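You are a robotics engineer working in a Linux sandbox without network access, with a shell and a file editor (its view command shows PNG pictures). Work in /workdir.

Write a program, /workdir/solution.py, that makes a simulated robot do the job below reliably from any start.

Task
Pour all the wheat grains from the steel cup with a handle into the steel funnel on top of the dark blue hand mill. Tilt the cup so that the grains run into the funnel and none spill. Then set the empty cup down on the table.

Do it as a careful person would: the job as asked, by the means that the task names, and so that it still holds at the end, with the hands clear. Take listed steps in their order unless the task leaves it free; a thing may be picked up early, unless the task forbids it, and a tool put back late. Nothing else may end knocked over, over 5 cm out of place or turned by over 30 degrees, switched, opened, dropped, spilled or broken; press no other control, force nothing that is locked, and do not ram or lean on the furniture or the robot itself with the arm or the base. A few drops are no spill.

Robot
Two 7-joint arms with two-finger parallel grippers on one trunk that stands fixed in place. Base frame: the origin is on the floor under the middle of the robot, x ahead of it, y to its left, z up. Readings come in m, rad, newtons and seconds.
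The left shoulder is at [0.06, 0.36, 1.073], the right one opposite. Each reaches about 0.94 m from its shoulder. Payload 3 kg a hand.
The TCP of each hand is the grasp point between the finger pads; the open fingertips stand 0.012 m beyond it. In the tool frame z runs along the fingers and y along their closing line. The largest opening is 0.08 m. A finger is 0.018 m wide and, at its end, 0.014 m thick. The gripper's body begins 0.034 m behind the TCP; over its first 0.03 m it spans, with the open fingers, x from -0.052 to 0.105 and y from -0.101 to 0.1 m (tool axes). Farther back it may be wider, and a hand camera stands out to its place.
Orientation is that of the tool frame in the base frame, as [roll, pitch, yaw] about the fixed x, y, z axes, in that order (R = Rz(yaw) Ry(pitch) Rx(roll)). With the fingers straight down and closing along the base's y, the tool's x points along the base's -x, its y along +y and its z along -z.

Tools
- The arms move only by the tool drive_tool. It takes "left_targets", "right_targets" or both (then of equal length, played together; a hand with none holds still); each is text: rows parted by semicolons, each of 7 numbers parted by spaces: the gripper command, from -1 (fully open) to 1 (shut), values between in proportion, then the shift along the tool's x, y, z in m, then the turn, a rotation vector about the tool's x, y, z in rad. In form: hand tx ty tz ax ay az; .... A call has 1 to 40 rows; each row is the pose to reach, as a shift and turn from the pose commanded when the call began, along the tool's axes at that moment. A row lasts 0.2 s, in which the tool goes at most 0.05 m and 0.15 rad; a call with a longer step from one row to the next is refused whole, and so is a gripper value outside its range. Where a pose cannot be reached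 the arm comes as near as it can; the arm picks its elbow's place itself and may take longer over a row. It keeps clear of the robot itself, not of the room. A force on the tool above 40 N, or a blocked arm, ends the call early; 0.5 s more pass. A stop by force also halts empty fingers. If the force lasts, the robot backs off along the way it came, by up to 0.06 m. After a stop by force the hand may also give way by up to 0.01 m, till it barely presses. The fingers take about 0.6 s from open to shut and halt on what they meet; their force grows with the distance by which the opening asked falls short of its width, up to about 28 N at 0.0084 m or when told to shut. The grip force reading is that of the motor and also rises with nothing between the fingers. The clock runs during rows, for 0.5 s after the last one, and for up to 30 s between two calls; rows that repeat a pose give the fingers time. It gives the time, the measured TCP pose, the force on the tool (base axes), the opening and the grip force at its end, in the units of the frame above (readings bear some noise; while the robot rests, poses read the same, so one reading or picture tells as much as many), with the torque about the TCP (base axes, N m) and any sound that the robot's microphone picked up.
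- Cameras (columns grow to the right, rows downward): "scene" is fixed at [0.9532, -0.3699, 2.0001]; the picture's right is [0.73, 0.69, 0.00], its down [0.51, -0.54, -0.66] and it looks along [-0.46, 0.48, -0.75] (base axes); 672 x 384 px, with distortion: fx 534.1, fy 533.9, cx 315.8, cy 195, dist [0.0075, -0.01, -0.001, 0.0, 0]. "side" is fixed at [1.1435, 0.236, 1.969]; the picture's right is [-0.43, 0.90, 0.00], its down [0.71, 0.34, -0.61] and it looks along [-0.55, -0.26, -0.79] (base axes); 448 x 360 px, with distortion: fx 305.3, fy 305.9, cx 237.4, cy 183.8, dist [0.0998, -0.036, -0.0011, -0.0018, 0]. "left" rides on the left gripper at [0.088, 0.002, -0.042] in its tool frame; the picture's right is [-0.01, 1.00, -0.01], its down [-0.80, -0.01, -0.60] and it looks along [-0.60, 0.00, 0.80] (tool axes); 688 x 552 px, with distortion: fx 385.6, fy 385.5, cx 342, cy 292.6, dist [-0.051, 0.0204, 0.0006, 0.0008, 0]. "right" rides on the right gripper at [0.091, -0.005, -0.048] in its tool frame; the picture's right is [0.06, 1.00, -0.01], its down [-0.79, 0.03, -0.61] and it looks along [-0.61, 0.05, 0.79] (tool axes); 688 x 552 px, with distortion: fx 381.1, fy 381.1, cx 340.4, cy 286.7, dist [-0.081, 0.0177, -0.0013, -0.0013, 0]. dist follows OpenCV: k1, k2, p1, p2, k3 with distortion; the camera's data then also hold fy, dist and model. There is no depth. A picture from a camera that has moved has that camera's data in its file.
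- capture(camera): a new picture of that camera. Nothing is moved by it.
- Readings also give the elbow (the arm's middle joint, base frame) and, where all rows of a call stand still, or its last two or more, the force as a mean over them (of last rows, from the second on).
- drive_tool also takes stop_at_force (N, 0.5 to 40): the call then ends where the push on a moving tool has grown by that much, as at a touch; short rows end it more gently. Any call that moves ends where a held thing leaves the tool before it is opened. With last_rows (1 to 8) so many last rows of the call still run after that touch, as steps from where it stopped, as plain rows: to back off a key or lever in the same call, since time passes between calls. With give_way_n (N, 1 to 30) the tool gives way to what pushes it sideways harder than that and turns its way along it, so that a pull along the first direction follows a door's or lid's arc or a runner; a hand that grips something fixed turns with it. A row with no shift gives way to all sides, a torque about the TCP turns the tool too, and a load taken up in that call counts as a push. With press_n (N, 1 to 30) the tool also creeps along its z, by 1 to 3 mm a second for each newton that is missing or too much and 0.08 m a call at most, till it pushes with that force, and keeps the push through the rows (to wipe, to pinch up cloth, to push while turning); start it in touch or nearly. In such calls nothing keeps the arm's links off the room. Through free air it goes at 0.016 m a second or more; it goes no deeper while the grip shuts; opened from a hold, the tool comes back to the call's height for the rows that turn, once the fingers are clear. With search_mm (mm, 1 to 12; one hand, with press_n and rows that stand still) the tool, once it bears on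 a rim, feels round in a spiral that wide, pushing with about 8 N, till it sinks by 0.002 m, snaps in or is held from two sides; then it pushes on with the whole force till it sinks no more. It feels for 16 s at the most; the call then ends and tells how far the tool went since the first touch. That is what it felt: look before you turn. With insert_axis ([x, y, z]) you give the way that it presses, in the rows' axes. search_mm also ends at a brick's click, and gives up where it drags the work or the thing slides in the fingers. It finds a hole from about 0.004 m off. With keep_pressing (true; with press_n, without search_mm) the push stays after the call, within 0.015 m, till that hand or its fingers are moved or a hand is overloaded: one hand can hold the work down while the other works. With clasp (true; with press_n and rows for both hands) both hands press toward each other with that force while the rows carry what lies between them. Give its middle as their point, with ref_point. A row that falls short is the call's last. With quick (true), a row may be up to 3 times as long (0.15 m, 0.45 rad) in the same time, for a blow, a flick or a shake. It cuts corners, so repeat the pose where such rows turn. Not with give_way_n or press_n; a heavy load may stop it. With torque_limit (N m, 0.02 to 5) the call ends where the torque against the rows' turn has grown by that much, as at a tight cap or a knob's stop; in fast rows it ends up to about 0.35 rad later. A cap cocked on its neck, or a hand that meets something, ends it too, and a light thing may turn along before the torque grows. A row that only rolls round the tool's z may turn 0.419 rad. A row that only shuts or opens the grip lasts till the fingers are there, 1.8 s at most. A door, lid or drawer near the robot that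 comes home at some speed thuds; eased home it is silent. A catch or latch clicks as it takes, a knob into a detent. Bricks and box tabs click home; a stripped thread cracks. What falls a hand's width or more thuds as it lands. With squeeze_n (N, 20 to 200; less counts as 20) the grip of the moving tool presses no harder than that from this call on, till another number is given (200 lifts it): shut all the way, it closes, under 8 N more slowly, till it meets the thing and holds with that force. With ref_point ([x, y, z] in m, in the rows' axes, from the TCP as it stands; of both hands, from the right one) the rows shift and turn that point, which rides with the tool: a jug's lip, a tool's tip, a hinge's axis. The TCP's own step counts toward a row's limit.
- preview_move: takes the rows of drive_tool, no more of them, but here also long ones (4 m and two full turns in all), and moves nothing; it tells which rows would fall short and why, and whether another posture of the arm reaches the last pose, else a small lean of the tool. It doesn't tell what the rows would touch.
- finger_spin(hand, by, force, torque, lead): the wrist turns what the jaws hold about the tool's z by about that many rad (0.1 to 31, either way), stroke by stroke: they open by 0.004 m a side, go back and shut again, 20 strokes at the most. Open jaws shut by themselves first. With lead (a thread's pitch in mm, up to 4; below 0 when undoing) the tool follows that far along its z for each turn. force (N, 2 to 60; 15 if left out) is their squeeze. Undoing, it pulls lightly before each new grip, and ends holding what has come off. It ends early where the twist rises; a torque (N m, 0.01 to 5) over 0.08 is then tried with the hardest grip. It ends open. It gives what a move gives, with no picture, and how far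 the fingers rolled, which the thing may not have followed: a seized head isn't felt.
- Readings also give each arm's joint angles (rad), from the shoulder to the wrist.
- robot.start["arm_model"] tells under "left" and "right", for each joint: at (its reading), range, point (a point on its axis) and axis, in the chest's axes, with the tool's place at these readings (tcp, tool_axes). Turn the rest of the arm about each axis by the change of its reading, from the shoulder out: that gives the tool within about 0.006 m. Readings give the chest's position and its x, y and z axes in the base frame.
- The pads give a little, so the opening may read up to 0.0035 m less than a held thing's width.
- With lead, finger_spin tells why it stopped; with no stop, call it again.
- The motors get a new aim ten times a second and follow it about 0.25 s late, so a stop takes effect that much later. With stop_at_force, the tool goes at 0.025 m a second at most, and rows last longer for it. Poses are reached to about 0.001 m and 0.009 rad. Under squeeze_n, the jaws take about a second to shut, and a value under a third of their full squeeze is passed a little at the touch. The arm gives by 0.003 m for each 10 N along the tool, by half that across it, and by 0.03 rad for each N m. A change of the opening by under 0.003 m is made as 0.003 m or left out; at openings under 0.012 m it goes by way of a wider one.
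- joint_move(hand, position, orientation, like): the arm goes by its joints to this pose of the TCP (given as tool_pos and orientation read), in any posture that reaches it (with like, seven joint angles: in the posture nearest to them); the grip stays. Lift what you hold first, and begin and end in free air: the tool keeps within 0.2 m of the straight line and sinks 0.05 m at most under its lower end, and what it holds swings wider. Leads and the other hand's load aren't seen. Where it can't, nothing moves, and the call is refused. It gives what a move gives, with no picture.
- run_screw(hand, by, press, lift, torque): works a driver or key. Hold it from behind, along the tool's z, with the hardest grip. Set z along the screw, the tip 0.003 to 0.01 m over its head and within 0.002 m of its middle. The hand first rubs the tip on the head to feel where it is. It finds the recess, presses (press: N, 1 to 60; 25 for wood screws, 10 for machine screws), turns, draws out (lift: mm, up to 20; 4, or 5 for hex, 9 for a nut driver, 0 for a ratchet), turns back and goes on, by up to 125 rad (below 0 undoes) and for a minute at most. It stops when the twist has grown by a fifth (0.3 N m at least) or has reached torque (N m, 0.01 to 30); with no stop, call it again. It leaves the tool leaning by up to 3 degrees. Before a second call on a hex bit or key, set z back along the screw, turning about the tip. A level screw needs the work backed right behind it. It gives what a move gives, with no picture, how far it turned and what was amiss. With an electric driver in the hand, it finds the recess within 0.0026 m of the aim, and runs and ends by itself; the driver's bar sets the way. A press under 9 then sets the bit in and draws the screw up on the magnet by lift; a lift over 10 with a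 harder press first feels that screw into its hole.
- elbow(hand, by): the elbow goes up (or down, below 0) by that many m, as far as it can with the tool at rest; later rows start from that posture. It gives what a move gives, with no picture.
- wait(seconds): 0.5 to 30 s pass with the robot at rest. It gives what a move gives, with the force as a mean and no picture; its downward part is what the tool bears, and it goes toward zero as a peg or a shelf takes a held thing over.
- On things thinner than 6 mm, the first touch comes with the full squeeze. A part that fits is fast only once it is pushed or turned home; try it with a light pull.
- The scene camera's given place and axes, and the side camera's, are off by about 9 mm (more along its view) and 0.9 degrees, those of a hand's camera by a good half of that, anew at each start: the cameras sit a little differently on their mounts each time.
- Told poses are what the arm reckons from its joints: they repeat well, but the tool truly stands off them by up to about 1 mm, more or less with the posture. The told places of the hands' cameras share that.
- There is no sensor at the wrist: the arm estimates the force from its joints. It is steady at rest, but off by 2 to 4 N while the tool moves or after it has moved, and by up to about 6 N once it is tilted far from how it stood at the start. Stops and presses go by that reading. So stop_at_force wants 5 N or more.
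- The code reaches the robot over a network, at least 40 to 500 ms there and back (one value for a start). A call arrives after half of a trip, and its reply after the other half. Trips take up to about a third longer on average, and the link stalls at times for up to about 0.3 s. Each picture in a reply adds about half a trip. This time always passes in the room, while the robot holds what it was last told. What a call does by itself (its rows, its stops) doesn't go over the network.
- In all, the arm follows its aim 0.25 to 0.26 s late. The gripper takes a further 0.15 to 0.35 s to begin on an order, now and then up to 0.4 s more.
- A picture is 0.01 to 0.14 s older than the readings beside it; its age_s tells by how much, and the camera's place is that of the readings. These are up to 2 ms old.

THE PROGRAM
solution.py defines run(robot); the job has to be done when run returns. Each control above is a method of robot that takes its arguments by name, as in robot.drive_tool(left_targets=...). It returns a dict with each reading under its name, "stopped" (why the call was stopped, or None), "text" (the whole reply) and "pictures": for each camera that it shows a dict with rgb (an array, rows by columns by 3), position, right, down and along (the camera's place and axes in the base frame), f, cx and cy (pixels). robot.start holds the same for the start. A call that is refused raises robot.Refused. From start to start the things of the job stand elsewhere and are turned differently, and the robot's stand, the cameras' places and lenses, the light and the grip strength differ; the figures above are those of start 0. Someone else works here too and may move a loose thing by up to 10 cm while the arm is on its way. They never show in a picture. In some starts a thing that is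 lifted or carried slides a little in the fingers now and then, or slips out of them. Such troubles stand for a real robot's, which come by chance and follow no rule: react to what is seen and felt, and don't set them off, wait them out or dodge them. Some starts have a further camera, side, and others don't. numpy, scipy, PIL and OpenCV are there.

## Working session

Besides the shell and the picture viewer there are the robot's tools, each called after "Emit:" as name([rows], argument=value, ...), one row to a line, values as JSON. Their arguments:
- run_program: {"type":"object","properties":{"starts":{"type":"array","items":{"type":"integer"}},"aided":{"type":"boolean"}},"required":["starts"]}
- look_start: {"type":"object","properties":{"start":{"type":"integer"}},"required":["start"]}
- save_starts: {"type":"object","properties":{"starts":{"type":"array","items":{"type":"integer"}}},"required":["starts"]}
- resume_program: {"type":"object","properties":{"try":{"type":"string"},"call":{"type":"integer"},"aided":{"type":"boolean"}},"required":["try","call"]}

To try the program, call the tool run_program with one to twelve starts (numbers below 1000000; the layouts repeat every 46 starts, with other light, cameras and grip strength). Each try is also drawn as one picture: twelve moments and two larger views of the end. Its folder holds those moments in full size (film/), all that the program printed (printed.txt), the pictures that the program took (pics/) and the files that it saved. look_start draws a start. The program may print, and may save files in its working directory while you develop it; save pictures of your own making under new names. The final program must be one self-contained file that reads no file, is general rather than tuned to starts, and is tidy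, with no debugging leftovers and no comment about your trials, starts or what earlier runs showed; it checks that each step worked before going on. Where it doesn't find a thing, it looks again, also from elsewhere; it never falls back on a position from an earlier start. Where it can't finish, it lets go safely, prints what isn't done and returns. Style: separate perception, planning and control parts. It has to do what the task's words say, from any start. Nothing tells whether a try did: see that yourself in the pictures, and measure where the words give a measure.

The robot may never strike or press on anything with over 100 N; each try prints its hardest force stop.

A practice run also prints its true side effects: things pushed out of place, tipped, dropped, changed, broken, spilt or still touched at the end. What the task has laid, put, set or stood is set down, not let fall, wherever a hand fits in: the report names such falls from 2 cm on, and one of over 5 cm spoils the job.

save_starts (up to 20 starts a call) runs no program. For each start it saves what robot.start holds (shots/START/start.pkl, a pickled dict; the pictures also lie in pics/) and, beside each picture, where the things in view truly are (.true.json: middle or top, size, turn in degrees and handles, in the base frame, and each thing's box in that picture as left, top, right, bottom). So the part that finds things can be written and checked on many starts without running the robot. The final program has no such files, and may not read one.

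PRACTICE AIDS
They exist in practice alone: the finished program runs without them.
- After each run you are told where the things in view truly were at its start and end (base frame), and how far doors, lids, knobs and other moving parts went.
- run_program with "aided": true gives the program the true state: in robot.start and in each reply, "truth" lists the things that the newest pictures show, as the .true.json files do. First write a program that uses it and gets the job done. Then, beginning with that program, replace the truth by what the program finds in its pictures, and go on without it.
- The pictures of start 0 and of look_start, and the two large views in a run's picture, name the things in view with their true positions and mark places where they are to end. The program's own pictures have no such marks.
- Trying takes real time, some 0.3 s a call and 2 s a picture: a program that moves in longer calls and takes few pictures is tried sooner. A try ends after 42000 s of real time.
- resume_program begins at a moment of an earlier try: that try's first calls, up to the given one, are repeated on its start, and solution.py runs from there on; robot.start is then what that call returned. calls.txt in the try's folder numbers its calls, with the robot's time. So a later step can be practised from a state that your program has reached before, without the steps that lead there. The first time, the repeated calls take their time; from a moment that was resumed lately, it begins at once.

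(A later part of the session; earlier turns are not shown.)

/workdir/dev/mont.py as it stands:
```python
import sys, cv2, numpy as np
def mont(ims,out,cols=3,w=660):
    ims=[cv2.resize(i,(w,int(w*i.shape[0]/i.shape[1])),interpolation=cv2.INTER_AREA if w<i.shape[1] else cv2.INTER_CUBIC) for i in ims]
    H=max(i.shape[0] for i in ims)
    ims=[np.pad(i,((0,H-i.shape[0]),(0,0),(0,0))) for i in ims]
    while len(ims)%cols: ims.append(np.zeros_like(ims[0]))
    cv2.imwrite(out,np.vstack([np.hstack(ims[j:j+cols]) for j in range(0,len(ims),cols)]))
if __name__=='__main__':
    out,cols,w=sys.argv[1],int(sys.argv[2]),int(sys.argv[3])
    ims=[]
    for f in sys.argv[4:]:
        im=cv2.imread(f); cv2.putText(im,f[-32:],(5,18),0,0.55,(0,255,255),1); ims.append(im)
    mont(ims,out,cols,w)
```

```bash
cd /workdir && cat src/b_perception.py
```

```text
# --------------------------------------------------------------------------------------
# Perception
# --------------------------------------------------------------------------------------

def camera_pose(picture):
    axes = np.transpose([picture[name] for name in ("right", "down", "along")])
    return frame(Rotation.from_matrix(axes).as_matrix(), picture["position"])


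def tool_pose(reading, name):
    return frame(Rotation.from_euler("xyz", reading[f"{name}_orientation"]).as_matrix(),
                 reading[f"{name}_tool_pos"])


class View:
    """A picture that is read at points in space."""

    def __init__(self, picture, pose=None):
        self.rgb = picture["rgb"].astype(np.float32)
        self.pose = camera_pose(picture) if pose is None else pose
        self.eye = self.pose[:3, 3]
        self.focal = np.array([picture["f"], picture.get("fy", picture["f"])])
        self.middle = np.array([picture["cx"], picture["cy"]])
        self.distortion = picture.get("dist", np.zeros(5))
        self.hidden = np.zeros(self.rgb.shape[:2], np.uint8)

    def pixels(self, points):
        local = place(inv(self.pose), points)
        x, y = np.moveaxis(local[..., :2] / local[..., 2:].clip(1e-4), -1, 0)
        k1, k2, p1, p2, k3 = self.distortion
        square = x * x + y * y
        near = square < 2
        gain = np.polyval([k3, k2, k1, 1], square.clip(0, 2))
        bent = [x * gain + near * (2 * p1 * x * y + p2 * (square + 2 * x * x)),
                y * gain + near * (2 * p2 * x * y + p1 * (square + 2 * y * y))]
        return (np.stack(bent, -1) * self.focal + self.middle).clip(-1e4, 1e4).astype(np.float32)

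    def pixel_size(self, point):
        return norm(point - self.eye) / self.focal[0]

    def hide(self, corners):
        """Leave out what lies behind the convex body with these corners."""
        cv2.fillConvexPoly(self.hidden, cv2.convexHull(self.pixels(corners).astype(np.int32)), 1)

    def read(self, points, blur=0.0):
        """The logarithms of red, green and blue at the points; NaN where they aren't seen."""
        sigma = max(0.8, blur / self.pixel_size(points.reshape(-1, 3).mean(0)))
        tones = np.log(cv2.GaussianBlur(self.rgb, (0, 0), sigma) + 10)
        tones[self.hidden > 0] = np.nan
        pixels = self.pixels(points).reshape(-1, points.shape[-2], 2)
        return cv2.remap(tones, pixels, None, cv2.INTER_LINEAR, borderValue=[np.nan] * 3).reshape(points.shape)


class HandCamera:
    """A hand's camera, whose place is corrected by where it sees the finger pads."""

    def __init__(self, start, name):
        picture = start["pictures"][name]
        told = inv(tool_pose(start, name)) @ camera_pose(picture)
        view, inner = View(picture, told), start[f"{name}_finger_gap"] / 2
        backs = np.array([[0.009, side * (inner + 0.0103), z]
                          for side in (-1, 1) for z in np.linspace(-0.0055, 0.011, 12)])
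        tips = np.array([[0.009, side * (inner + y), 0.0115]
                         for side in (-1, 1) for y in np.linspace(0.003, 0.013, 6)])
        outward = np.sign(backs) * [0, 1, 0]
        error = np.zeros(3)
        for reach, count, step in ((0.021, 29, 0.0012), (0.002, 17, 0.0004)):
            errors = error + cube(reach, count)[:, None]
            across = view.read(errors + backs + step * outward) - view.read(errors + backs - step * outward)
            along = view.read(errors + tips + step * UP) - view.read(errors + tips - step * UP)
            merit = across.min(2).clip(-1, 1).mean(1) + 0.5 * np.abs(along).max(2).clip(0, 0.7).mean(1)
            error = errors[np.nan_to_num(merit).argmax(), 0]
        self.told = told
        self.mount = shift(*-error) @ told if np.nanmax(merit) > 0.5 else told

    def view(self, picture, gap):
        tool = camera_pose(picture) @ inv(self.told)
        view = View(picture, tool @ self.mount)
        for side in (-1, 1):
            outline = [(-0.002, 0.014), (0.018, 0.014), (0.04, -0.035), (-0.002, -0.035)]
            view.hide(place(tool, [[x, side * (gap / 2 + y), z] for x in (-0.011, 0.011) for y, z in outline]))
        return view


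def blueness(tones):
    return tones[..., 2] - tones[..., 0]


def locate_mill(views):
    """Roughly where the funnel is: over the dark blue column that the views agree on."""
    tops = lattice(np.arange(0.3, 1.1, 0.012), np.arange(-0.8, 0.8, 0.012), [WORKTOP + MILL_HEIGHT])
    columns = tops - np.linspace(0.12, 0.36, 13)[:, None] * UP
    votes = []
    for view in views:
        tones = view.read(columns, blur=0.006)
        blue = (4 * (blueness(tones) + 0.1)).clip(0, 1) * (tones[..., 0] < np.log(110))
        votes.append(np.where(np.isnan(blue), 0.3, blue).mean(-1))
    merit = ndimage.gaussian_filter(np.mean(votes, 0), 1)
    return tops.reshape(-1, 3)[merit.argmax()] if merit.max() > 0.45 else None


def mill_pose(views, top):
    """The funnel's frame, turned so that the crank's grip lies on a dark bar."""
    poses = np.array([shift(*top) @ turn("z", yaw) for yaw in np.arange(360) * DEG])
    bar = np.linspace(*MILL_PARTS["crank grip"][:2], 8)
    merit = 0
    for view in views:
        on, left, right = (view.read(place(poses, bar + [0, y, 0]), blur=0.004)[..., 1] for y in (0, 0.025, -0.025))
        merit = merit + np.nan_to_num(np.minimum(left, right) - on).clip(0, 1).sum(1)
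    return poses[ndimage.gaussian_filter1d(merit, 2, mode="wrap").argmax()]


def ring_merit(tone, inner, outer):
    """For each cell of a top view: how surely the tone rises between two radii round it, up to 1."""
    first, second = (np.array([np.roll(tone, -np.rint(spoke * radius).astype(int), (0, 1))
                               for spoke in spokes(24)[:, :2]]) for radius in (inner, outer))
    return np.tanh(np.nan_to_num(second - first) / 0.3).mean(0)


def locate_cups(views, table):
    """Roughly where the views show a dark round mouth of the cup's size, best first."""
    cell = 0.003
    plane = lattice(np.arange(0.2, 1.15, cell), np.arange(-0.9, 0.9, cell), [table + CUP_HEIGHT])[:, :, 0]
    merit = 0
    for view in views:
        light = view.read(plane, blur=0.002).mean(-1)
        rise = ring_merit(light, (CUP_RADIUS - 0.009) / cell, (CUP_RADIUS + 0.003) / cell)
        merit = merit + ndimage.maximum_filter(rise.clip(0) ** 3, 7)
    merit = ndimage.gaussian_filter(merit, 1.5)
    peaks = (merit == ndimage.maximum_filter(merit, 27)) & (merit > 0.4)
    return list(plane[peaks][np.argsort(-merit[peaks])][:2])


@dataclass
class Rim:
    """A round edge, across which the blue in a picture rises (+1) or falls (-1) outward."""
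    radius: float
    sense: int

    def find(self, view, near, reach):
        """The middle of this rim, lying level within reach of a point, or None."""
        cell = self.radius / 24
        span = np.arange(-reach - self.radius, reach + self.radius, cell)
        heights = np.arange(-0.04, 0.04, 0.04 * norm(near - view.eye))
        planes = np.moveaxis(near + lattice(span, span, heights), 2, 0)
        merit = np.array([ring_merit(self.sense * blue, 22.5, 25)
                          for blue in view.read(planes, blur=0.6 * cell)[..., 2]])
        guess = shift(*planes.reshape(-1, 3)[merit.argmax()])
        pose, arc, _ = self.fit(view, lambda offset: shift(*offset) @ guess, [0.1, 0.1, 0.1])
        return pose[:3, 3] if arc > 0.55 else None

    def trace(self, view, pose, reach):
        """Points on the clearest edge within reach of the rim, and the share of the rim in sight."""
        radii = self.radius + np.linspace(-reach, reach, 41)
        points = place(pose, spokes(120)[:, None] * radii[:, None])
        blue = self.sense * view.read(points, blur=reach / 12)[..., 2]
        rise = np.nan_to_num(blue[:, 8:] - blue[:, :-8])
        in_sight = np.isfinite(blue).all(1)
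        return points[np.arange(120), rise.argmax(1) + 4][in_sight & (rise.max(1) > 0.1)], in_sight.mean()

    def fit(self, view, model, leeway):
        """Fit the pose model(unknowns) to the picture; leeway is how large each unknown may be.

        Also gives the share of the rim that lies on an edge, and the share that is in sight.
        """
        unknowns = np.zeros(len(leeway))
        tolerance = max(self.radius / 80, 0.6 * view.pixel_size(model(unknowns)[:3, 3]))

        def misses(trial, points):
            eye, *local = place(inv(model(trial)), [view.eye, *points])
            rays = np.reshape(local, (-1, 3)) - eye
            return (norm(eye[:2] - rays[:, :2] * eye[2] / rays[:, 2:], axis=1) - self.radius) / tolerance

        for reach in self.radius * np.array([0.12, 0.06, 0.05]):
            points, in_sight = self.trace(view, model(unknowns), reach)
            unknowns = least_squares(lambda trial: np.r_[misses(trial, points), trial / leeway],
                                     unknowns, loss="cauchy", x_scale=leeway).x
        return model(unknowns), np.sum(np.abs(misses(unknowns, points)) < 1.5) / 120, in_sight


CUP_RIM = Rim(CUP_RADIUS - 0.0015, +1)
FUNNEL_RIM = Rim(FUNNEL_RADIUS, -1)


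def cup_pose(view, middle):
    """The frame of the standing cup, turned to where a steel rod sticks out of it, or None."""
    poses = np.array([shift(*middle) @ turn("z", yaw) for yaw in np.arange(360) * DEG])
    rod = lattice(np.linspace(0.047, 0.078, 10), np.arange(-0.012, 0.0121, 0.002), [HANDLE_LINE[1, 1]])
    tones = view.read(place(poses, rod.reshape(-1, 3)), blur=0.0007).reshape(360, 10, 13, 3)
    grey = blueness(tones)
    greyer = grey[..., 4:9].mean(-1) - np.maximum(grey[..., :2].mean(-1), grey[..., -2:].mean(-1))
    glint = np.ptp(tones[..., 3:10, 0], axis=-1)
    merit = np.nan_to_num(greyer.clip(0, 0.6) + glint.clip(0, 0.8)).mean(1)
    return poses[merit.argmax()] if merit.max() > 0.45 else None


def cup_in_hand(view, tool, held):
    """The cup's pose in the tool's frame, where it may have slid from held; None if it isn't seen."""
    def slid(x, y, z, lean, swing):
        return shift(x, y, z) @ turn("yx", [swing, lean])

    guesses = np.array([slid(x, 0, z, 0, swing) @ held for x, z, swing in product(
        np.linspace(-0.01, 0.01, 11), np.linspace(-0.01, 0.01, 11), np.linspace(-30, 30, 21) * DEG)])
    inner, outer = (view.read(place(tool @ guesses, spokes(48) * (CUP_RIM.radius + step)), blur=0.001)[..., 2]
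                    for step in (-0.002, 0.0015))
    guess = guesses[np.tanh(np.nan_to_num(outer - inner) / 0.6).mean(1).argmax()]
    pose, arc, in_sight = CUP_RIM.fit(view, lambda unknowns: tool @ slid(*unknowns) @ guess,
                                      [0.01, 0.0005, 0.01, 2 * DEG, 10 * DEG])
    return inv(tool) @ pose if arc > max(0.2, 0.7 * in_sight) else None


def holds_grain(view, cup):
    return False


def table_edges(view, mill):
    """Long straight steps in the table's plane, square to the mill, as (outward direction, distance)."""
    distances = np.arange(0.1, 0.9, 0.004)
    lines = lattice(distances, np.arange(-0.8, 0.8, 0.02), [-MILL_HEIGHT])[:, :, 0]
    for quarter in range(4):
        frames = [mill @ turn("z", (90 * quarter + skew) * DEG) for skew in range(-7, 8)]
        tones = view.read(np.array([place(axes, lines) for axes in frames]))
        tones = ndimage.grey_closing(np.nan_to_num(tones), (1, 5, 1, 1)) + 0 * tones  # closes the seams
        step = np.tanh(np.nan_to_num(tones[:, 4:] - tones[:, :-4]) / 0.2)
        merit = np.abs(ndimage.uniform_filter1d(step, 31, 2, mode="constant")).max((2, 3))
        for skew, line in np.argwhere((merit > 0.72) & (merit == ndimage.maximum_filter(merit, (29, 21)))):
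            yield frames[skew][:2, 0], distances[line]


def bare_table(view, mill):
    """Points on the table top, and how far the plain, bare wood reaches round each."""
    cell = 0.004
    top = lattice(np.arange(0.2, 1.1, cell), np.arange(-0.8, 0.8, cell), [table_height(mill)])[:, :, 0]
    from_mill = top[..., :2] - mill[:2, 3]
    tones = ndimage.grey_closing(np.nan_to_num(view.read(top)), (5, 5, 1))
    tones = ndimage.grey_opening(tones, (5, 5, 1))
    plain = (ndimage.morphological_gradient(tones, (3, 3, 1)).max(-1) < 0.16) & (tones[..., 0] > 0)
    for outward, distance in table_edges(view, mill):
        plain &= from_mill @ outward < distance - 0.01
    wood = np.median(blueness(tones)[plain & (norm(from_mill, axis=-1) < 0.4)])
    plain &= np.abs(blueness(tones) - wood) < 0.35
    return top.reshape(-1, 3), cell * ndimage.distance_transform_edt(plain).ravel()
```

```bash
cd /workdir && cat src/c_plan.py
```

```text
# --------------------------------------------------------------------------------------
# Planning
# --------------------------------------------------------------------------------------

HOVER = 0.19  # the straight approach begins so far behind the grip
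STANDOFF = 0.07  # the hand looks at the cup from so far behind the grip
LIFT = 0.11  # the foot of a carried cup clears bowls and the like
BERTH = 0.04  # the hand keeps so far from the mill
POUR_BERTH = 0.016  # and so far while it pours
TILTS = np.array([0, 20, 35, 50, 65, 80, 95, 110, 125]) * DEG
SWING = 90 * DEG  # the cup turns so far about the vertical as it tilts, which spares the wrist
LIP_ANGLE = 135 * DEG  # round the rim, from the fingers to the lip
HAND_BALLS = np.array(  # x, y, z, radius in the tool's frame
    [[0, y, -0.052, 0.018] for y in np.linspace(-0.085, 0.085, 9)]
    + [[0, y, -0.080, 0.033] for y in np.linspace(-0.072, 0.072, 5)]
    + [[0.09, 0, -0.046, 0.024], [0.068, 0, -0.075, 0.015], [0.048, 0, -0.1, 0.015]]
    + [[0, 0, -0.012, 0.024], [-0.035, 0, -0.06, 0.025], [0, 0, -0.13, 0.065]]
    + [[0, 0, z, 0.052] for z in (-0.17, -0.21, -0.25)])


def funnel_distance(points):
    """Distance of points in the funnel's frame from the funnel, taken as solid."""
    out = np.hypot(points[..., 0], points[..., 1]) - FUNNEL_RADIUS
    height = points[..., 2]
    slope = unit(FUNNEL_NECK - [FUNNEL_RADIUS, 0])
    by_the_rim = (out > 0) & (out * slope[0] + height * slope[1] < 0)
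    return np.where(by_the_rim, np.hypot(out, height),
                    np.maximum(height, height * slope[0] - out * slope[1]))


def mill_distance(mill, points):
    local = place(inv(mill), points)
    distance = funnel_distance(local)
    for first, second, radius in MILL_PARTS.values():
        line, offset = np.subtract(second, first), local - first
        share = np.clip(offset @ line / (line @ line), 0, 1)
        distance = np.minimum(distance, norm(offset - share[..., None] * line, axis=-1) - radius)
    return distance


def table_height(mill):
    return mill[2, 3] - MILL_HEIGHT


@dataclass
class Grip:
    """A pinch on the cup's wall. The cup's frame has its x toward the handle."""
    tool: np.ndarray  # the tool's pose in the cup's frame
    side: int  # +1 where the fingers point anticlockwise round the rim, else -1

    @classmethod
    def at(cls, angle, side, pitch):
        """The pinch at this angle from the handle, the fingers pitched down, the camera above."""
        depth = np.interp(pitch, [35 * DEG, 70 * DEG], [0.005, 0.015])
        wall = turn("z", angle) @ shift(CUP_RADIUS, 0, 0) @ turn("y", CUP_TAPER) @ shift(0, 0, -depth)
        return cls(wall @ turn("z", -side * np.pi / 2) @ turn("y", -np.pi / 2 - pitch), side)

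    def load(self):
        """Balls that cover the cup, in the tool's frame."""
        rim = np.c_[CUP_RADIUS * spokes(10), np.full(10, 0.003)]
        foot = np.c_[CUP_FOOT_RADIUS * spokes(10) - CUP_HEIGHT * UP, np.full(10, 0.002)]
        body = [[0, 0, -0.025, 0.038], [0, 0, -0.05, 0.036]]
        handle = [[radius, 0, height, HANDLE_ROD + 0.003] for radius, height in HANDLE_LINE[1:]]
        balls = np.vstack([rim, foot, body, handle])
        return np.c_[place(inv(self.tool), balls[:, :3]), balls[:, 3]]

    def pouring(self, tilts):
        """Tool poses in the funnel's frame that pour along its x, and the heights of the lip.

        The lip comes in over the funnel while the tilt is still slight, and stays as low
        as cup and hand can go without touching the funnel.
        """
        lip = turn("z", bearing(self.tool[:3, 3]) + self.side * LIP_ANGLE) @ shift(CUP_RADIUS, 0, 0)
        aheads = np.interp(tilts, np.array([0, 35, 50, 65, 80, 125]) * DEG, [0.17, 0.13, 0.07, 0.015, -0.02, -0.014])
        swings = -self.side * np.interp(tilts, [0, 65 * DEG], [SWING, 0])
        poses = np.array([shift(ahead, 0, 0) @ turn("yz", [tilt, swing]) @ inv(lip) @ self.tool
                          for ahead, tilt, swing in zip(aheads, tilts, swings)])
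        balls = np.vstack([HAND_BALLS, self.load()])
        levels = np.arange(0.022, 0.16, 0.003)
        centres = place(poses, balls[:, :3])[:, None] + levels[:, None, None] * UP
        clear = (funnel_distance(centres) - balls[:, 3]).min(-1) > POUR_BERTH
        clear[:, -1] = True
        heights = np.maximum(levels[clear.argmax(1)], 0.02 + CUP_HEIGHT * np.cos(tilts))
        poses[:, 2, 3] += heights
        return poses, heights


def grips():
    """All pinches that keep fingers and palm off the handle, each with a cost."""
    pitch_costs = {60: 0.0, 50: 0.05, 70: 0.1, 82: 0.4, 42: 0.4}
    for degrees, side, pitch in product(range(45, 316, 15), (1, -1), pitch_costs):
        if degrees <= (270 if pitch < 70 else 300):
            yield Grip.at(-side * degrees * DEG, side, pitch * DEG), pitch_costs[pitch] + 0.1 * ((degrees - 165) / 120) ** 4


class Arm:
    """Kinematics of one arm. Its methods work on whole batches of postures."""

    def __init__(self, start, name):
        model = start["arm_model"][name]
        chest = frame(np.transpose(start["chest axes"]), start["chest position"])
        self.name = name
        self.zero = np.array(model["at"])
        self.low, self.high = np.array(model["range"]).T
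        self.low[3] = max(self.low[3], 0.5)  # the elbow is straight here
        self.points = place(chest, model["point"])
        self.axes = unit(np.array(model["axis"]) @ chest[:3, :3].T)
        self.cross = np.array([np.cross(np.eye(3), axis) for axis in self.axes])
        self.tool = chest @ frame(np.transpose(model["tool_axes"]), model["tcp"])
        self.shoulder = self.points[0]

    def forward(self, joints):
        """Tool poses, and a point on each joint's axis with that axis."""
        pose = np.tile(np.eye(4), (len(joints), 1, 1))
        points, axes = [], []
        for point, axis, cross, angle in zip(self.points, self.axes, self.cross, (joints - self.zero).T):
            points.append(pose[:, :3, :3] @ point + pose[:, :3, 3])
            axes.append(pose[:, :3, :3] @ axis)
            angle = angle[:, None, None]
            pose[:, :3, :3] @= np.eye(3) + np.sin(angle) * cross + (1 - np.cos(angle)) * (cross @ cross)
            pose[:, :3, 3] = points[-1] - pose[:, :3, :3] @ point
        return pose @ self.tool, np.stack(points, 1), np.stack(axes, 1)

    def solve(self, goals, joints, steps=6):
        """Postures near the given ones that reach the goals, and by how much they miss."""
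        middle, half = (self.low + self.high) / 2, (self.high - self.low) / 2
        for left in range(steps, -1, -1):
            tool, points, axes = self.forward(joints)
            spin = Rotation.from_matrix(goals[:, :3, :3] @ tool[:, :3, :3].transpose(0, 2, 1)).as_rotvec()
            error = np.c_[goals[:, :3, 3] - tool[:, :3, 3], 0.25 * spin][..., None]
            if left == 0:
                return joints, norm(error[..., 0], axis=1)
            rates = np.concatenate([np.cross(axes, tool[:, None, :3, 3] - points), 0.25 * axes], 2)
            jacobian = rates.transpose(0, 2, 1)
            off = ((joints - middle) / half)[..., None]
            relax = -(0.04 * off + 0.2 * off ** 7) * (left > 2)
            push = np.linalg.solve(jacobian @ rates + 2e-4 * np.eye(6), error - jacobian @ relax)
            step = (rates @ push + relax)[..., 0]
            step /= np.maximum(1, np.abs(step).max(1, keepdims=True) / 0.4)
            joints = np.clip(joints + step, self.low, self.high)

    def slack(self, joints):
        return np.minimum(joints - self.low, self.high - joints).min(-1)

    def postures(self, goals):
        """For each goal, the elbow-up posture that stays farthest from the joints' ends."""
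        found = [self.solve(goals, np.tile([0, 0.3, 0, 1.8, 0, 1.0, roll], (len(goals), 1)), 25)
                 for roll in (-2.6, -0.8, 1.0)]
        best = np.argmax([self.slack(joints) - 100 * miss for joints, miss in found], 0)
        return np.array([joints for joints, _ in found])[best, np.arange(len(goals))]

    def room(self, joints, mill, loads=None):
        """The least gap between the mill or the table's clutter and the arm with its load."""
        tool, points, axes = self.forward(joints)
        elbow, wrist = points[:, 3], points[:, 5]
        links = np.stack([elbow + s * (wrist - elbow) for s in (0, 0.3, 0.55, 0.8, 1)]
                         + [wrist + s * axes[:, 5] for s in (-0.06, 0.06)], 1)
        hand = place(tool, HAND_BALLS[:, :3])
        table = table_height(mill)
        gaps = [mill_distance(mill, links) - 0.085, links[..., 2] - table - 0.11,
                mill_distance(mill, hand) - HAND_BALLS[:, 3], hand[..., 2] - HAND_BALLS[:, 3] - table - 0.02]
        if loads is not None:
            gaps.append(mill_distance(mill, place(tool, loads[..., :3])) - loads[..., 3])
        return np.concatenate(gaps, 1).min(1)

    def follow(self, paths, joints, mill, loads=None, berth=BERTH):
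        """Try paths of tool poses: the last postures, and each path's ease, from 0 to 1.

        Ease is 1 far from the joints' ends and with the whole berth kept from obstacles.
        It is below 0 for a path that can't be driven.
        """
        paths = np.asarray(paths)
        joints = np.broadcast_to(joints, (len(paths), 7)).copy()
        ease = np.ones(len(paths))
        for goals in paths.transpose(1, 0, 2, 3):
            live = np.flatnonzero(ease > 0)
            if not len(live):
                break
            joints[live], miss = self.solve(goals[live], joints[live])
            room = self.room(joints[live], mill, None if loads is None else loads[live])
            now = np.minimum((self.slack(joints[live]) - 0.05) / 0.4, (room / berth - 0.35) / 0.65)
            ease[live] = np.where(miss < 0.003, np.minimum(ease[live], now), -1)
        return joints, ease


def carry(start, end, long_way=False, bulge=0.0, count=10):
    """Tool poses that take an upright cup from one pose to another, turning it about the vertical.

    The way bows out to its left by bulge, and keeps high for as long as it can.
    """
    spin = bearing((end[:3, :3] @ start[:3, :3].T)[:, 0])
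    spin -= long_way * np.copysign(2 * np.pi, spin)
    way = end[:3, 3] - start[:3, 3]
    aside = np.cross(UP, way) / max(norm(way[:2]), 1e-6)
    poses = between(start, frame(turn("z", -spin)[:3, :3] @ end[:3, :3], end[:3, 3]), count)
    for pose, share in zip(poses, np.arange(1, count + 1) / count):
        pose[:3, :3] = turn("z", spin * share)[:3, :3] @ pose[:3, :3]
        pose[:3, 3] += (4 * bulge * aside + abs(way[2]) * UP) * share * (1 - share)
    return poses


@dataclass
class Pick:
    """One way to take the cup, and what is then done with it."""
    arm: Arm
    grip: Grip
    cost: float
    ease: float
    ready: np.ndarray  # posture where the approach begins
    lifted: np.ndarray  # posture after the lift
    way: np.ndarray = None  # tool poses that carry the cup on from there
    funnel: np.ndarray = None  # the funnel's frame turned along the pour, if the cup is poured
    spot: np.ndarray = None  # where the cup is stood, if it is only moved

    def worth(self):
        return self.ease - self.cost


def best_of(options):
    return max((pick for pick in options if pick and pick.ease > 0), key=Pick.worth, default=None)


def pick_path(cup, grip):
    """Approach, grip and lift."""
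    hold = cup @ grip.tool
    return ([hold @ shift(0, 0, -back) for back in (HOVER, STANDOFF, 0)]
            + between(hold, shift(0, 0, LIFT) @ hold, 2))


def picks(arm, cup, mill):
    """The ways in which this arm can take and lift the cup, best first."""
    options = list(grips())
    paths = np.array([pick_path(cup, grip) for grip, _ in options])
    ready = arm.postures(paths[:, 0])
    lifted, ease = arm.follow(paths, ready, mill)
    found = [Pick(arm, *options[i], ease[i], ready[i], lifted[i]) for i in np.flatnonzero(ease > 0)]
    return sorted(found, key=Pick.worth, reverse=True)


def carried_on(options, sequels, mill, berth):
    """One arm's picks, each with the best way to where its sequel of tool poses begins."""
    if not options:
        return []
    arm, styles = options[0].arm, {(False, 0.0): 0.0, (True, 0.0): 0.1, (False, 0.1): 0.1, (False, -0.1): 0.1}
    lifted = np.array([pick.lifted for pick in options])
    ways = np.array([carry(start, sequel[0], *style)
                     for start, sequel in zip(arm.forward(lifted)[0], sequels) for style in styles])
    loads = np.repeat([pick.grip.load() for pick in options], len(styles), 0)
    joints, ease = arm.follow(ways, np.repeat(lifted, len(styles), 0), mill, loads, berth=0.025)
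    best = (ease.reshape(-1, len(styles)) - list(styles.values())).argmax(1) + len(styles) * np.arange(len(options))
    ease = np.minimum(ease[best], arm.follow(sequels, joints[best], mill, berth=berth)[1])
    effort = 0.03 * norm(joints[best] - lifted, axis=1)
    return [replace(pick, way=ways[best[i]], ease=min(pick.ease, ease[i]), cost=pick.cost + effort[i])
            for i, pick in enumerate(options)]


def pours(options, mill):
    """One arm's picks, each carried on to the few pours that come easiest to its grip."""
    if not options:
        return []
    arm = options[0].arm
    frames = np.array([mill @ turn("z", heading) for heading in np.arange(0, 360, 12) * DEG])
    paths = np.array([frames[:, None] @ pick.grip.pouring(TILTS)[0] for pick in options])
    flat = np.concatenate(paths)
    ease = arm.follow(flat, arm.postures(flat[:, 0]), mill, berth=POUR_BERTH)[1].reshape(len(options), -1)
    amid = ease + 0.1 * ndimage.gaussian_filter1d(ease.clip(0), 1.5, mode="wrap")
    chosen = [(i, j, rank) for i in range(len(options))
              for rank, j in enumerate(np.argsort(-amid[i])[:4]) if ease[i, j] > 0]
    return carried_on([replace(options[i], funnel=frames[j], cost=options[i].cost + 0.02 * rank)
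                       for i, j, rank in chosen], [paths[i, j] for i, j, _ in chosen], mill, POUR_BERTH)


def moves(options, spots, mill):
    """For each spot that can be reached, the best of one arm's picks that stands the cup there."""
    pairs = [replace(pick, spot=spot) for spot in spots for pick in options]
    pairs = carried_on(pairs, [pick_path(pick.spot, pick.grip)[::-1] for pick in pairs], mill, BERTH)
    return list(filter(None, (best_of(pick for pick in pairs if pick.spot is spot) for spot in spots)))


def plan_pour(arm, cup, mill):
    """The best pick that leads straight on to a pour from a low lip, or None."""
    options = []
    for pick in picks(arm, cup, mill):
        drop = pick.grip.pouring(TILTS[-4:-1])[1].max()
        if drop < 0.055:
            options.append(replace(pick, cost=pick.cost + 20 * max(0, drop - 0.035)))
    return best_of(pours(sorted(options, key=Pick.worth, reverse=True)[:30], mill))


def free_spots(arms, cup, mill, table):
    """Lists of poses for the cup, one for each bare spot that the arms are likely to reach."""
    points, margins = table
    reach = np.max([norm(points[:, :2] - arm.shoulder[:2], axis=1) for arm in arms], 0)
    crowding = (0.18 - mill_distance(mill, points + CUP_HEIGHT * UP)).clip(0)
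    merit = margins.clip(0, 0.085) - 0.5 * (reach - 0.7).clip(0) - 0.6 * crowding
    beyond_mill = place(inv(mill), points)[:, 1] * (inv(mill) @ cup)[1, 3] < 0
    usable = (margins > CUP_RADIUS + 0.015) & ~beyond_mill
    while usable.any():
        spot = points[usable][merit[usable].argmax()]
        usable &= norm(points - spot, axis=1) > 0.06
        poses = [shift(*spot + CUP_HEIGHT * UP) @ turn("z", yaw) for yaw in np.arange(12) * 150 * DEG]
        tips = [place(pose, [HANDLE_LINE[:, 0].max(), 0, -CUP_HEIGHT]) for pose in poses]
        yield [pose for pose, tip in zip(poses, tips) if margins[norm(points - tip, axis=1).argmin()] > 0.015]


def plan_relay(arms, pourer, cup, mill, table):
    """The best pick that stands the cup where the pourer easily pours it from, or None."""
    options = max((picks(arm, cup, mill)[:24] for arm in arms), key=lambda found: sum(pick.ease for pick in found))
    found = []
    for spots in islice(free_spots(arms, cup, mill, table), 5):
        for move in sorted(moves(options, spots, mill), key=lambda move: -round(move.worth(), 1)):
            pour = plan_pour(pourer, move.spot, mill)
            if pour:
                found.append(replace(move, cost=move.cost / 2 + 1 - pour.worth()))
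                if pour.worth() > 0.85 and move.ease > 0.8 * options[0].ease:
                    return found[-1]
    return best_of(found)


def plan(arms, pourer, cup, mill, table, relay_cost):
    """Pour from where the cup stands, unless moving it first makes things that much easier."""
    pour = plan_pour(pourer, cup, mill)
    if pour and pour.worth() > 0.9 - relay_cost:
        return pour
    relay = plan_relay(arms, pourer, cup, mill, table)
    return best_of([pour, relay and replace(relay, cost=relay.cost + relay_cost)])


def rest_posture(arm, glance=0.0):
    """High up before the shoulder, out of the other arm's way, with the table in view."""
    outward = np.sign(arm.shoulder[1])
    pose = shift(*arm.shoulder + [0.26, 0.09 * outward, 0.38]) @ turn("yz", [np.pi, (glance - 35 * DEG) * outward])
    return arm.solve(pose[None], arm.zero[None], 30)[0][0]


def viewpoints(arm, joints, mount, target, distance, mill):
    """Postures from which the hand's camera sees a point from above, each from another side."""
    sight = place(mount, [0, 0, distance])[0]
    poses = np.array([shift(*target) @ turn("yz", [-np.pi / 2 - pitch, heading]) @ shift(*-sight)
                      for pitch in np.array([20, 35, 53, 71, 86]) * DEG for heading in np.arange(0, 360, 20) * DEG])
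    postures, ease = arm.follow(poses[:, None], arm.postures(poses), mill, berth=0.08)
    eyes = (poses @ mount)[:, :3, 3]
    sightlines = target + np.linspace(0.3, 1, 8)[:, None] * (eyes - target)[:, None]
    usable = (ease > 0.2) & (mill_distance(mill, sightlines).min(1) > 0.04)
    merit = ease + 2 * unit(eyes - target)[:, 2] - 0.1 * norm(postures - joints, axis=1)
    while usable.any():
        best = np.where(usable, merit, -np.inf).argmax()
        usable &= norm(eyes - eyes[best], axis=1) > 0.06
        yield postures[best]


def routes(arm, start, goal, mill):
    """Ways between two postures that keep clear of mill and table, shortest first."""
    count = 400
    detours = np.linspace(0, 0.7, count)[:, None] * np.random.default_rng(0).normal(size=(count, 7))
    vias = np.clip((start + goal) / 2 + detours, arm.low + 0.1, arm.high - 0.1)
    ways = np.concatenate([np.linspace(start, vias, 10, False, axis=1), np.linspace(vias, goal, 11, axis=1)], 1)
    room = arm.room(ways.reshape(-1, 7), mill).reshape(count, -1)
    height = arm.forward(ways.reshape(-1, 7))[0][:, 2, 3].reshape(count, -1) - table_height(mill)
    clear = ((room.min(1) > min(0.07, 0.8 * room[0, 0], 0.8 * room[0, -1]) - 0.002)
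             & (height.min(1) > min(0.27, height[0, 0], height[0, -1]) - 0.02))
    for i in np.flatnonzero(clear):
        length = np.abs(np.diff(ways[i], axis=0)).sum(0).max()
        stride = 20 if i == 0 and length < 1 else 10 if length < 2 else 5
        yield ways[i, stride::stride]
```

```bash
cd /workdir && cat src/d_control.py dev/hooks.py dev/lib.py dev/show.py
```

```text
# --------------------------------------------------------------------------------------
# Control
# --------------------------------------------------------------------------------------

ROW_TIME = 0.2
MOST_ROWS = 40
WIDEST_GAP = 0.08
APPROACH_GAP = 0.036
ROUNDS = 8


class Hand:
    """Moves one arm and its jaws, and keeps their latest readings."""

    def __init__(self, robot, name):
        self.robot, self.name = robot, name
        self.arm = Arm(robot.start, name)
        self.camera = HandCamera(robot.start, name)
        self.note(robot.start)
        self.aim, self.opening = self.pose, self.gap

    def note(self, reading):
        self.pose = tool_pose(reading, self.name)
        self.joints = np.array(reading[f"{self.name}_joint angles"])
        self.gap = reading[f"{self.name}_finger_gap"]
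        self.stopped = reading["stopped"]

    def look(self):
        return self.camera.view(self.robot.capture(camera=self.name)["pictures"][self.name], self.gap)

    def pinches(self):
        return self.opening == 0 and 0.001 < self.gap < 0.009

    def drive(self, poses, speed=0.12, spin=0.5, **guard):
        """Drive straight from pose to pose, and tell whether the last one was reached."""
        steps = [self.aim]
        for pose in poses:
            distance, angle = apart(steps[-1], pose)
            steps += between(steps[-1], pose, int(max(distance / speed, angle / spin) / ROW_TIME) + 1)
        for first in range(1, len(steps), MOST_ROWS):
            batch = np.array(steps[first:first + MOST_ROWS])
            local = inv(self.aim) @ batch
            rows = np.c_[np.full(len(batch), np.clip(1 - 2 * self.opening / WIDEST_GAP, -1, 1)),
                         local[:, :3, 3], Rotation.from_matrix(local[:, :3, :3]).as_rotvec()]
            text = "; ".join(" ".join(f"{value:.5f}" for value in row) for row in rows)
            self.note(self.robot.drive_tool(**{f"{self.name}_targets": text}, **guard))
            distance, angle = apart(self.pose, batch[-1])
            if self.stopped or distance > 0.008 or angle > 0.06:
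                self.aim = self.pose
                return False
            self.aim = batch[-1]
        return True

    def move(self, poses, **pace):
        if not self.drive(poses, **pace):
            raise Trouble(f"the {self.name} hand did not get through ({self.stopped or 'out of reach'})")

    def set_jaws(self, opening):
        self.opening = opening
        self.drive([self.aim] * 3)

    def travel(self, posture, mill):
        """Go through free air to a posture."""
        if np.abs(posture - self.joints).max() < 0.05:
            return
        for refusals in range(4):
            route = next(islice(routes(self.arm, self.joints, posture, mill), 10 * refusals, None), None)
            if route is not None and all(self.swing(step) for step in route):
                return
        raise Trouble(f"the {self.name} arm found no free way")

    def swing(self, posture):
        pose = self.arm.forward(posture[None])[0][0]
        axes = Rotation.from_matrix(pose[:3, :3])
        try:
            self.note(self.robot.joint_move(hand=self.name, position=pose[:3, 3].tolist(),
                                            orientation=axes.as_euler("xyz").tolist(), like=posture.tolist()))
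        except self.robot.Refused:
            return False
        self.aim = self.pose if self.stopped else frame(axes.as_matrix(), pose[:3, 3])
        return not self.stopped


class Hold:
    """The cup in a hand, from the grip to the release."""

    def __init__(self, hand, pick, mill):
        self.hand, self.pick, self.mill = hand, pick, mill
        self.grip = pick.grip

    def cup(self):
        return self.hand.pose @ inv(self.grip.tool)

    def options(self):
        return [replace(self.pick, grip=self.grip, lifted=self.hand.joints, ease=1.0)]

    def take(self, cup):
        """Pinch the cup and lift it. Gives where it stood."""
        hand = self.hand
        hand.set_jaws(APPROACH_GAP)
        hand.travel(self.pick.ready, self.mill)
        hover, standoff, *_ = pick_path(cup, self.grip)
        try:
            for pose in (hover, standoff):
                hand.move([pose], speed=0.08)
                middle = CUP_RIM.find(hand.look(), cup[:3, 3], 0.03)
                if middle is None or norm(middle - cup[:3, 3]) > 0.015:
                    raise Trouble("the cup is no longer where it was seen")
            cup = frame(cup[:3, :3], middle)
            _, standoff, pinch, _, raised = pick_path(cup, self.grip)
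            hand.move([standoff, pinch], stop_at_force=7)
            hand.set_jaws(0)
            self.check()
        except Trouble:
            self.let_go()
            raise
        return cup

    def check(self):
        """Make sure that the cup is held, and see how it now sits in the fingers."""
        if not self.hand.pinches():
            raise Trouble("the cup's wall is not between the fingers")
        held = cup_in_hand(self.hand.look(), self.hand.pose, inv(self.grip.tool))
        if held is not None:
            self.grip = replace(self.grip, tool=inv(held))

    def lift(self):
        rise = table_height(self.mill) + CUP_HEIGHT + LIFT - self.cup()[2, 3]
        if rise > 0.02:
            self.hand.move([shift(0, 0, rise) @ self.hand.aim], speed=0.06)
        self.check()

    def pour(self):
        """Bring the cup over the funnel, tilt it stage by stage, and right it again."""
        pour = best_of(pours(self.options(), self.mill))
        if pour is None:
            raise Trouble("the cup can't be poured as it sits in the fingers")
        self.hand.move(pour.way)
        try:
            for stage, spin in zip(np.split(TILTS, [3, 5, 7]), (0.4, 0.3, 0.12, 0.12)):
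                self.check()
                self.hand.move(pour.funnel @ self.grip.pouring(stage)[0], speed=0.05, spin=spin)
            self.hand.note(self.hand.robot.wait(seconds=2))
            self.check()
        finally:
            back = TILTS[TILTS < max(tilt_of(self.cup()) - 5 * DEG, DEG)][::-1]
            self.hand.move(pour.funnel @ self.grip.pouring(back)[0], speed=0.06, spin=0.4)

    def stand_on(self, spots):
        """Lower the cup upright onto one of the spots, and tell whether it came to bear on the table."""
        move = best_of(moves(self.options(), spots, self.mill))
        if move is None or not self.hand.drive(move.way):
            return False
        for height, speed in ((0.03, 0.025), (-0.012, 0.012)):
            self.check()
            if not self.hand.drive([shift(0, 0, height) @ move.spot @ self.grip.tool], speed=speed, stop_at_force=6):
                return abs(self.cup()[2, 3] - move.spot[2, 3]) < 0.01
        return False

    def set_down(self, choices):
        """Stand the cup on the first of the lists of spots that will do, and let go."""
        for spots in choices:
            self.lift()
            if self.stand_on(spots):
                self.let_go()
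                return
        raise Trouble("no place was found to stand the cup")

    def let_go(self):
        """Open, and back away along the fingers."""
        self.hand.set_jaws(APPROACH_GAP)
        start = self.hand.aim
        self.hand.drive([start @ shift(0, 0, -0.04)], speed=0.04)
        self.hand.drive([start @ shift(0, 0, -HOVER)])


class Job:
    def __init__(self, robot):
        self.robot = robot
        self.hands = [Hand(robot, name) for name in HANDS]
        self.mill = self.pourer = self.table = None
        self.pours = self.relays = 0

    def do(self):
        self.find_mill()
        for _ in range(ROUNDS):
            cup, view = self.find_cup()
            if self.pours and not holds_grain(view, cup):
                return
            try:
                self.handle(cup)
            except Trouble as trouble:
                print(f"Looking again, because {trouble}.")
        raise Trouble("the cup was not seen empty")

    def rest(self, but=None, glance=0.0):
        for hand in self.hands:
            if hand is not but:
                hand.travel(rest_posture(hand.arm, glance), self.mill)

    def overviews(self):
        """Pictures from the resting hands, turned another way each time, and from the fixed cameras."""
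        for glance in np.array([0, 25, -25]) * DEG:
            self.rest(glance=glance)
            fixed = [View(self.robot.capture(camera=name)["pictures"][name])
                     for name in self.robot.start["pictures"] if glance and name not in HANDS]
            yield [hand.look() for hand in self.hands] + fixed

    def close_looks(self, hand, target, distance):
        """Pictures of a point from above, each from another side."""
        self.rest(but=hand)
        for posture in islice(viewpoints(hand.arm, hand.joints, hand.camera.mount, target, distance, self.mill), 3):
            hand.travel(posture, self.mill)
            yield hand.look()

    def find_mill(self):
        pictures = self.robot.start["pictures"]
        first = ([hand.camera.view(pictures[hand.name], hand.gap) for hand in self.hands]
                 + [View(picture) for name, picture in pictures.items() if name not in HANDS])
        for views in chain([first], self.overviews()):
            guess = locate_mill(views)
            if guess is None:
                continue
            self.mill = mill_pose(views[:2], guess)
            self.pourer = min(self.hands, key=lambda hand: norm(hand.arm.shoulder - guess))
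            for view in self.close_looks(self.pourer, guess, 0.28):
                top = FUNNEL_RIM.find(view, guess, 0.08)
                if top is not None:
                    self.mill = mill_pose(views[:2], top)
                    return
        raise Trouble("the mill's funnel was not found")

    def find_cup(self):
        """The standing cup's pose, and a close picture of it."""
        for views in self.overviews():
            self.table = bare_table(views[1 - self.hands.index(self.pourer)], self.mill)
            for guess in locate_cups(views, table_height(self.mill)):
                hand = min(self.hands, key=lambda hand: norm(hand.arm.shoulder - guess))
                for view in self.close_looks(hand, guess, 0.25):
                    middle = CUP_RIM.find(view, guess, 0.12)
                    cup = None if middle is None else cup_pose(view, middle)
                    if cup is not None:
                        return cup, view
        raise Trouble("the cup was not found standing on the table")

    def handle(self, cup):
        """Take the cup once: to pour it, or to stand it where it can be poured from."""
        arms = [hand.arm for hand in self.hands]
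        pick = plan(arms, self.pourer.arm, cup, self.mill, self.table, 0.2 + 0.4 * self.relays)
        if pick is None:
            raise Trouble("neither hand can get at the cup")
        hand = self.hands[arms.index(pick.arm)]
        self.rest(but=hand)
        hold = Hold(hand, pick, self.mill)
        cup = hold.take(cup)
        try:
            hold.lift()
            if pick.spot is None:
                hold.pour()
                self.pours += 1
            else:
                self.relays += 1
        finally:
            wanted = [[cup if pick.spot is None else pick.spot]]
            try:
                hold.set_down(chain(wanted, islice(free_spots([hand.arm], cup, self.mill, self.table), 4), [[cup]]))
            finally:
                if hand.opening == 0 and not hand.pinches():
                    hold.let_go()


def run(robot):
    job = Job(robot)
    try:
        job.do()
        print("The wheat is in the funnel and the empty cup stands on the table.")
    except (Trouble, robot.Refused) as trouble:
        print(f"Not done: {trouble}. The cup has {'' if job.pours else 'not '}been poured.")
    try:
        job.rest()
    except Trouble as trouble:
        print(f"The hands are not back at rest: {trouble}.")


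# ---- dev hooks
import pickle as _pk, time as _time, functools as _ft, os as _os
_LOG=open('log.txt','w'); _S={'truth':None,'n':0,'t':0}
np.set_printoptions(precision=3,suppress=True,linewidth=200)
def _log(*a): print('%6.1f'%_S['t'],*a,file=_LOG,flush=True)
def _pack(a):
    if isinstance(a,View):
        d=dict(a.__dict__); d['rgb']=cv2.imencode('.png',a.rgb.astype(np.uint8))[1]; d['hidden']=cv2.imencode('.png',a.hidden)[1]; return ('view',d)
    if isinstance(a,Rim): return 'CUP' if a.radius<0.05 else 'FUNNEL'
    if isinstance(a,list): return [_pack(x) for x in a]
    return a
def _tr(k):
    t=[t for t in _S['truth'] or [] if k in t['name']]; return t[0] if t else None
def _rec(name,f):
    def g(*a):
        r=f(*a); _S['n']+=1; _os.makedirs('rec',exist_ok=True)
        _pk.dump((name,[_pack(x) for x in a],None if name=='bare_table' else r,_S['truth']),open('rec/%03d_%s.pkl'%(_S['n'],name),'wb'))
        c=_tr('wheat'); h=_tr('hopper'); note=''
        if r is None: note='NONE'
        elif name=='find':
            note=str(r)
            if a[0].radius>0.05 and h: note+=' funnel err %s'%((r-[*h['centre'][:2],h['foot_top_z'][1]])*1000).round(1)
            elif a[0].radius<0.05 and c:
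                y=c['yaw']*DEG; note+=' cup err %s'%((r-[c['centre'][0]-0.0235*np.cos(y),c['centre'][1]-0.0235*np.sin(y),c['foot_top_z'][1]])*1000).round(1)
        elif name=='cup_pose': note='yaw %.0f true %s'%(bearing(r[:3,0])/DEG,c and c['yaw'])
        elif name=='cup_in_hand': note='tilt %.1f true %s rot %s pos %s'%(tilt_of(a[1]@r)/DEG,c and c['tilt'],(Rotation.from_matrix(r[:3,:3]@a[2][:3,:3].T).as_rotvec()/DEG).round(1),(inv(r)[:3,3]*1000).round(1))
        elif name=='holds_grain': note=str(r)
        _log('SEE',_S['n'],name,note); return r
    return g
Rim.find=_rec('find',Rim.find)
for _n in ('cup_pose','cup_in_hand','holds_grain','locate_cups','bare_table'): globals()[_n]=_rec(_n,globals()[_n])
_plan=plan
def plan(*a):
    p=_plan(*a)
    _log('PLAN',p and '%s ease %.2f cost %.2f side %d pitch %d ang %d spot %s'%(p.arm.name,p.ease,p.cost,p.grip.side,round(np.arcsin(-p.grip.tool[2,2])/DEG),round(-p.grip.side*bearing(p.grip.tool[:3,3])/DEG)%360,None if p.spot is None else p.spot[:3,3]))
    return p
class _Spy:
    def __init__(s,r): s._r=r; s.start=r.start; s.Refused=r.Refused
    def __getattr__(s,n):
        f=getattr(s._r,n)
        def g(**k):
            try: r=f(**k)
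            except s.Refused as e: _log('REFUSED',n,e); raise
            if n=='capture': _S['truth']=r.get('truth'); return r
            _S['t']=r.get('time_s',_S['t'])
            h=k.get('hand') or ('left' if 'left_targets' in k else 'right')
            ex={a:b for a,b in r.items() if not a.startswith(('left_','right_','chest')) and a not in('text','truth','pictures','time_s') and 'allow' not in a and b}
            _log(n[:5],h[0],np.array(r[h+'_tool_pos']),'q',np.round(r[h+'_joint angles'],2),'dq %.2f'%np.abs(np.subtract(k['like'],r[h+'_joint angles'])).max() if 'like' in k else '','gap',r[h+'_finger_gap'],'F',np.round(r[h+'_contact_force']),ex or '')
            return r
        return g
_run=run
def run(robot): _run(_Spy(robot))
import sys,json,pickle,glob,time,os
sys.path.insert(0,'/workdir/dev')
from mont import mont
for f in sorted(glob.glob('/workdir/src/[a-d]_*.py')): exec(compile(open(f).read(),f,'exec'))
def cup_true(t):
    y=np.radians(t['yaw']); c=np.array(t['centre'])
    return shift(c[0]-0.0235*np.cos(y),c[1]-0.0235*np.sin(y),t['foot_top_z'][1])@turn('z',y)
def shot(i):
    s=pickle.load(open(f'/workdir/shots/{i}/start.pkl','rb'))
    T={t['name']:t for t in json.load(open(f'/workdir/shots/{i}/pics/000_left.true.json'))['things']}
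    h=T["grain mill's hopper"]
    return s,cup_true(T['cup of wheat']),shift(*h['centre'][:2],h['foot_top_z'][1])@turn('z',h['yaw']*DEG)

def start_views(s):
    return {n:(HandCamera(s,n).view(p,0.08) if n in HANDS else View(p)) for n,p in s['pictures'].items()}
def bgr(v): return np.ascontiguousarray(v.rgb[:,:,::-1].astype(np.uint8))
def dots(im,v,P,col,k=1,r=1):
    for u in v.pixels(np.asarray(P).reshape(-1,3)): cv2.circle(im,(int((u[0]+.5)*k),int((u[1]+.5)*k)),r,col,-1)
def loadpic(png):
    c=json.load(open(png[:-4]+'.json')); c['rgb']=cv2.imread(png)[:,:,::-1].copy(); return c
def unpack(a):
    if isinstance(a,tuple) and isinstance(a[0],str) and a[0]=='view':
        v=View.__new__(View); v.__dict__.update(a[1]); v.rgb=cv2.imdecode(v.rgb,1).astype(np.float32); v.hidden=cv2.imdecode(v.hidden,0); return v
    if isinstance(a,str): return {'CUP':CUP_RIM,'FUNNEL':FUNNEL_RIM}[a]
    if isinstance(a,list): return [unpack(x) for x in a]
    return a
def rec(f):
    n,a,r,t=pickle.load(open(f,'rb')); g=lambda k:next((x for x in t or [] if k in x['name']),None)
    return [unpack(x) for x in a],r,g('wheat'),g('hopper')
from lib import *
ims=[]
for spec in sys.argv[3:]:
    run,ns=spec.split(':')
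    for n in ns.split(','):
        f=glob.glob(f'/workdir/runs/{run}/rec/{int(n):03d}_*')[0]; a,r,c,h=rec(f)
        v=next(x for x in a if isinstance(x,View)); im=((bgr(v)/255)**0.7*255).astype(np.uint8)
        if r is not None and 'find' in f: dots(im,v,r+spokes(24)*a[0].radius,(0,255,0),r=2)
        if r is not None and 'in_hand' in f:
            dots(im,v,place(a[1]@r,spokes(48)*CUP_RIM.radius),(0,255,0),r=2); dots(im,v,place(a[1]@r,spokes(24)*0.031-0.08*UP),(0,255,255),r=2)
        cv2.drawContours(im,cv2.findContours(v.hidden,cv2.RETR_LIST,cv2.CHAIN_APPROX_NONE)[0],-1,(255,0,255),1)
        cv2.putText(im,f'{run} {n}',(5,28),0,0.9,(0,255,255),2); ims.append(im)
mont(ims,'/workdir/viz/m.png',int(sys.argv[1]),int(sys.argv[2]))
```

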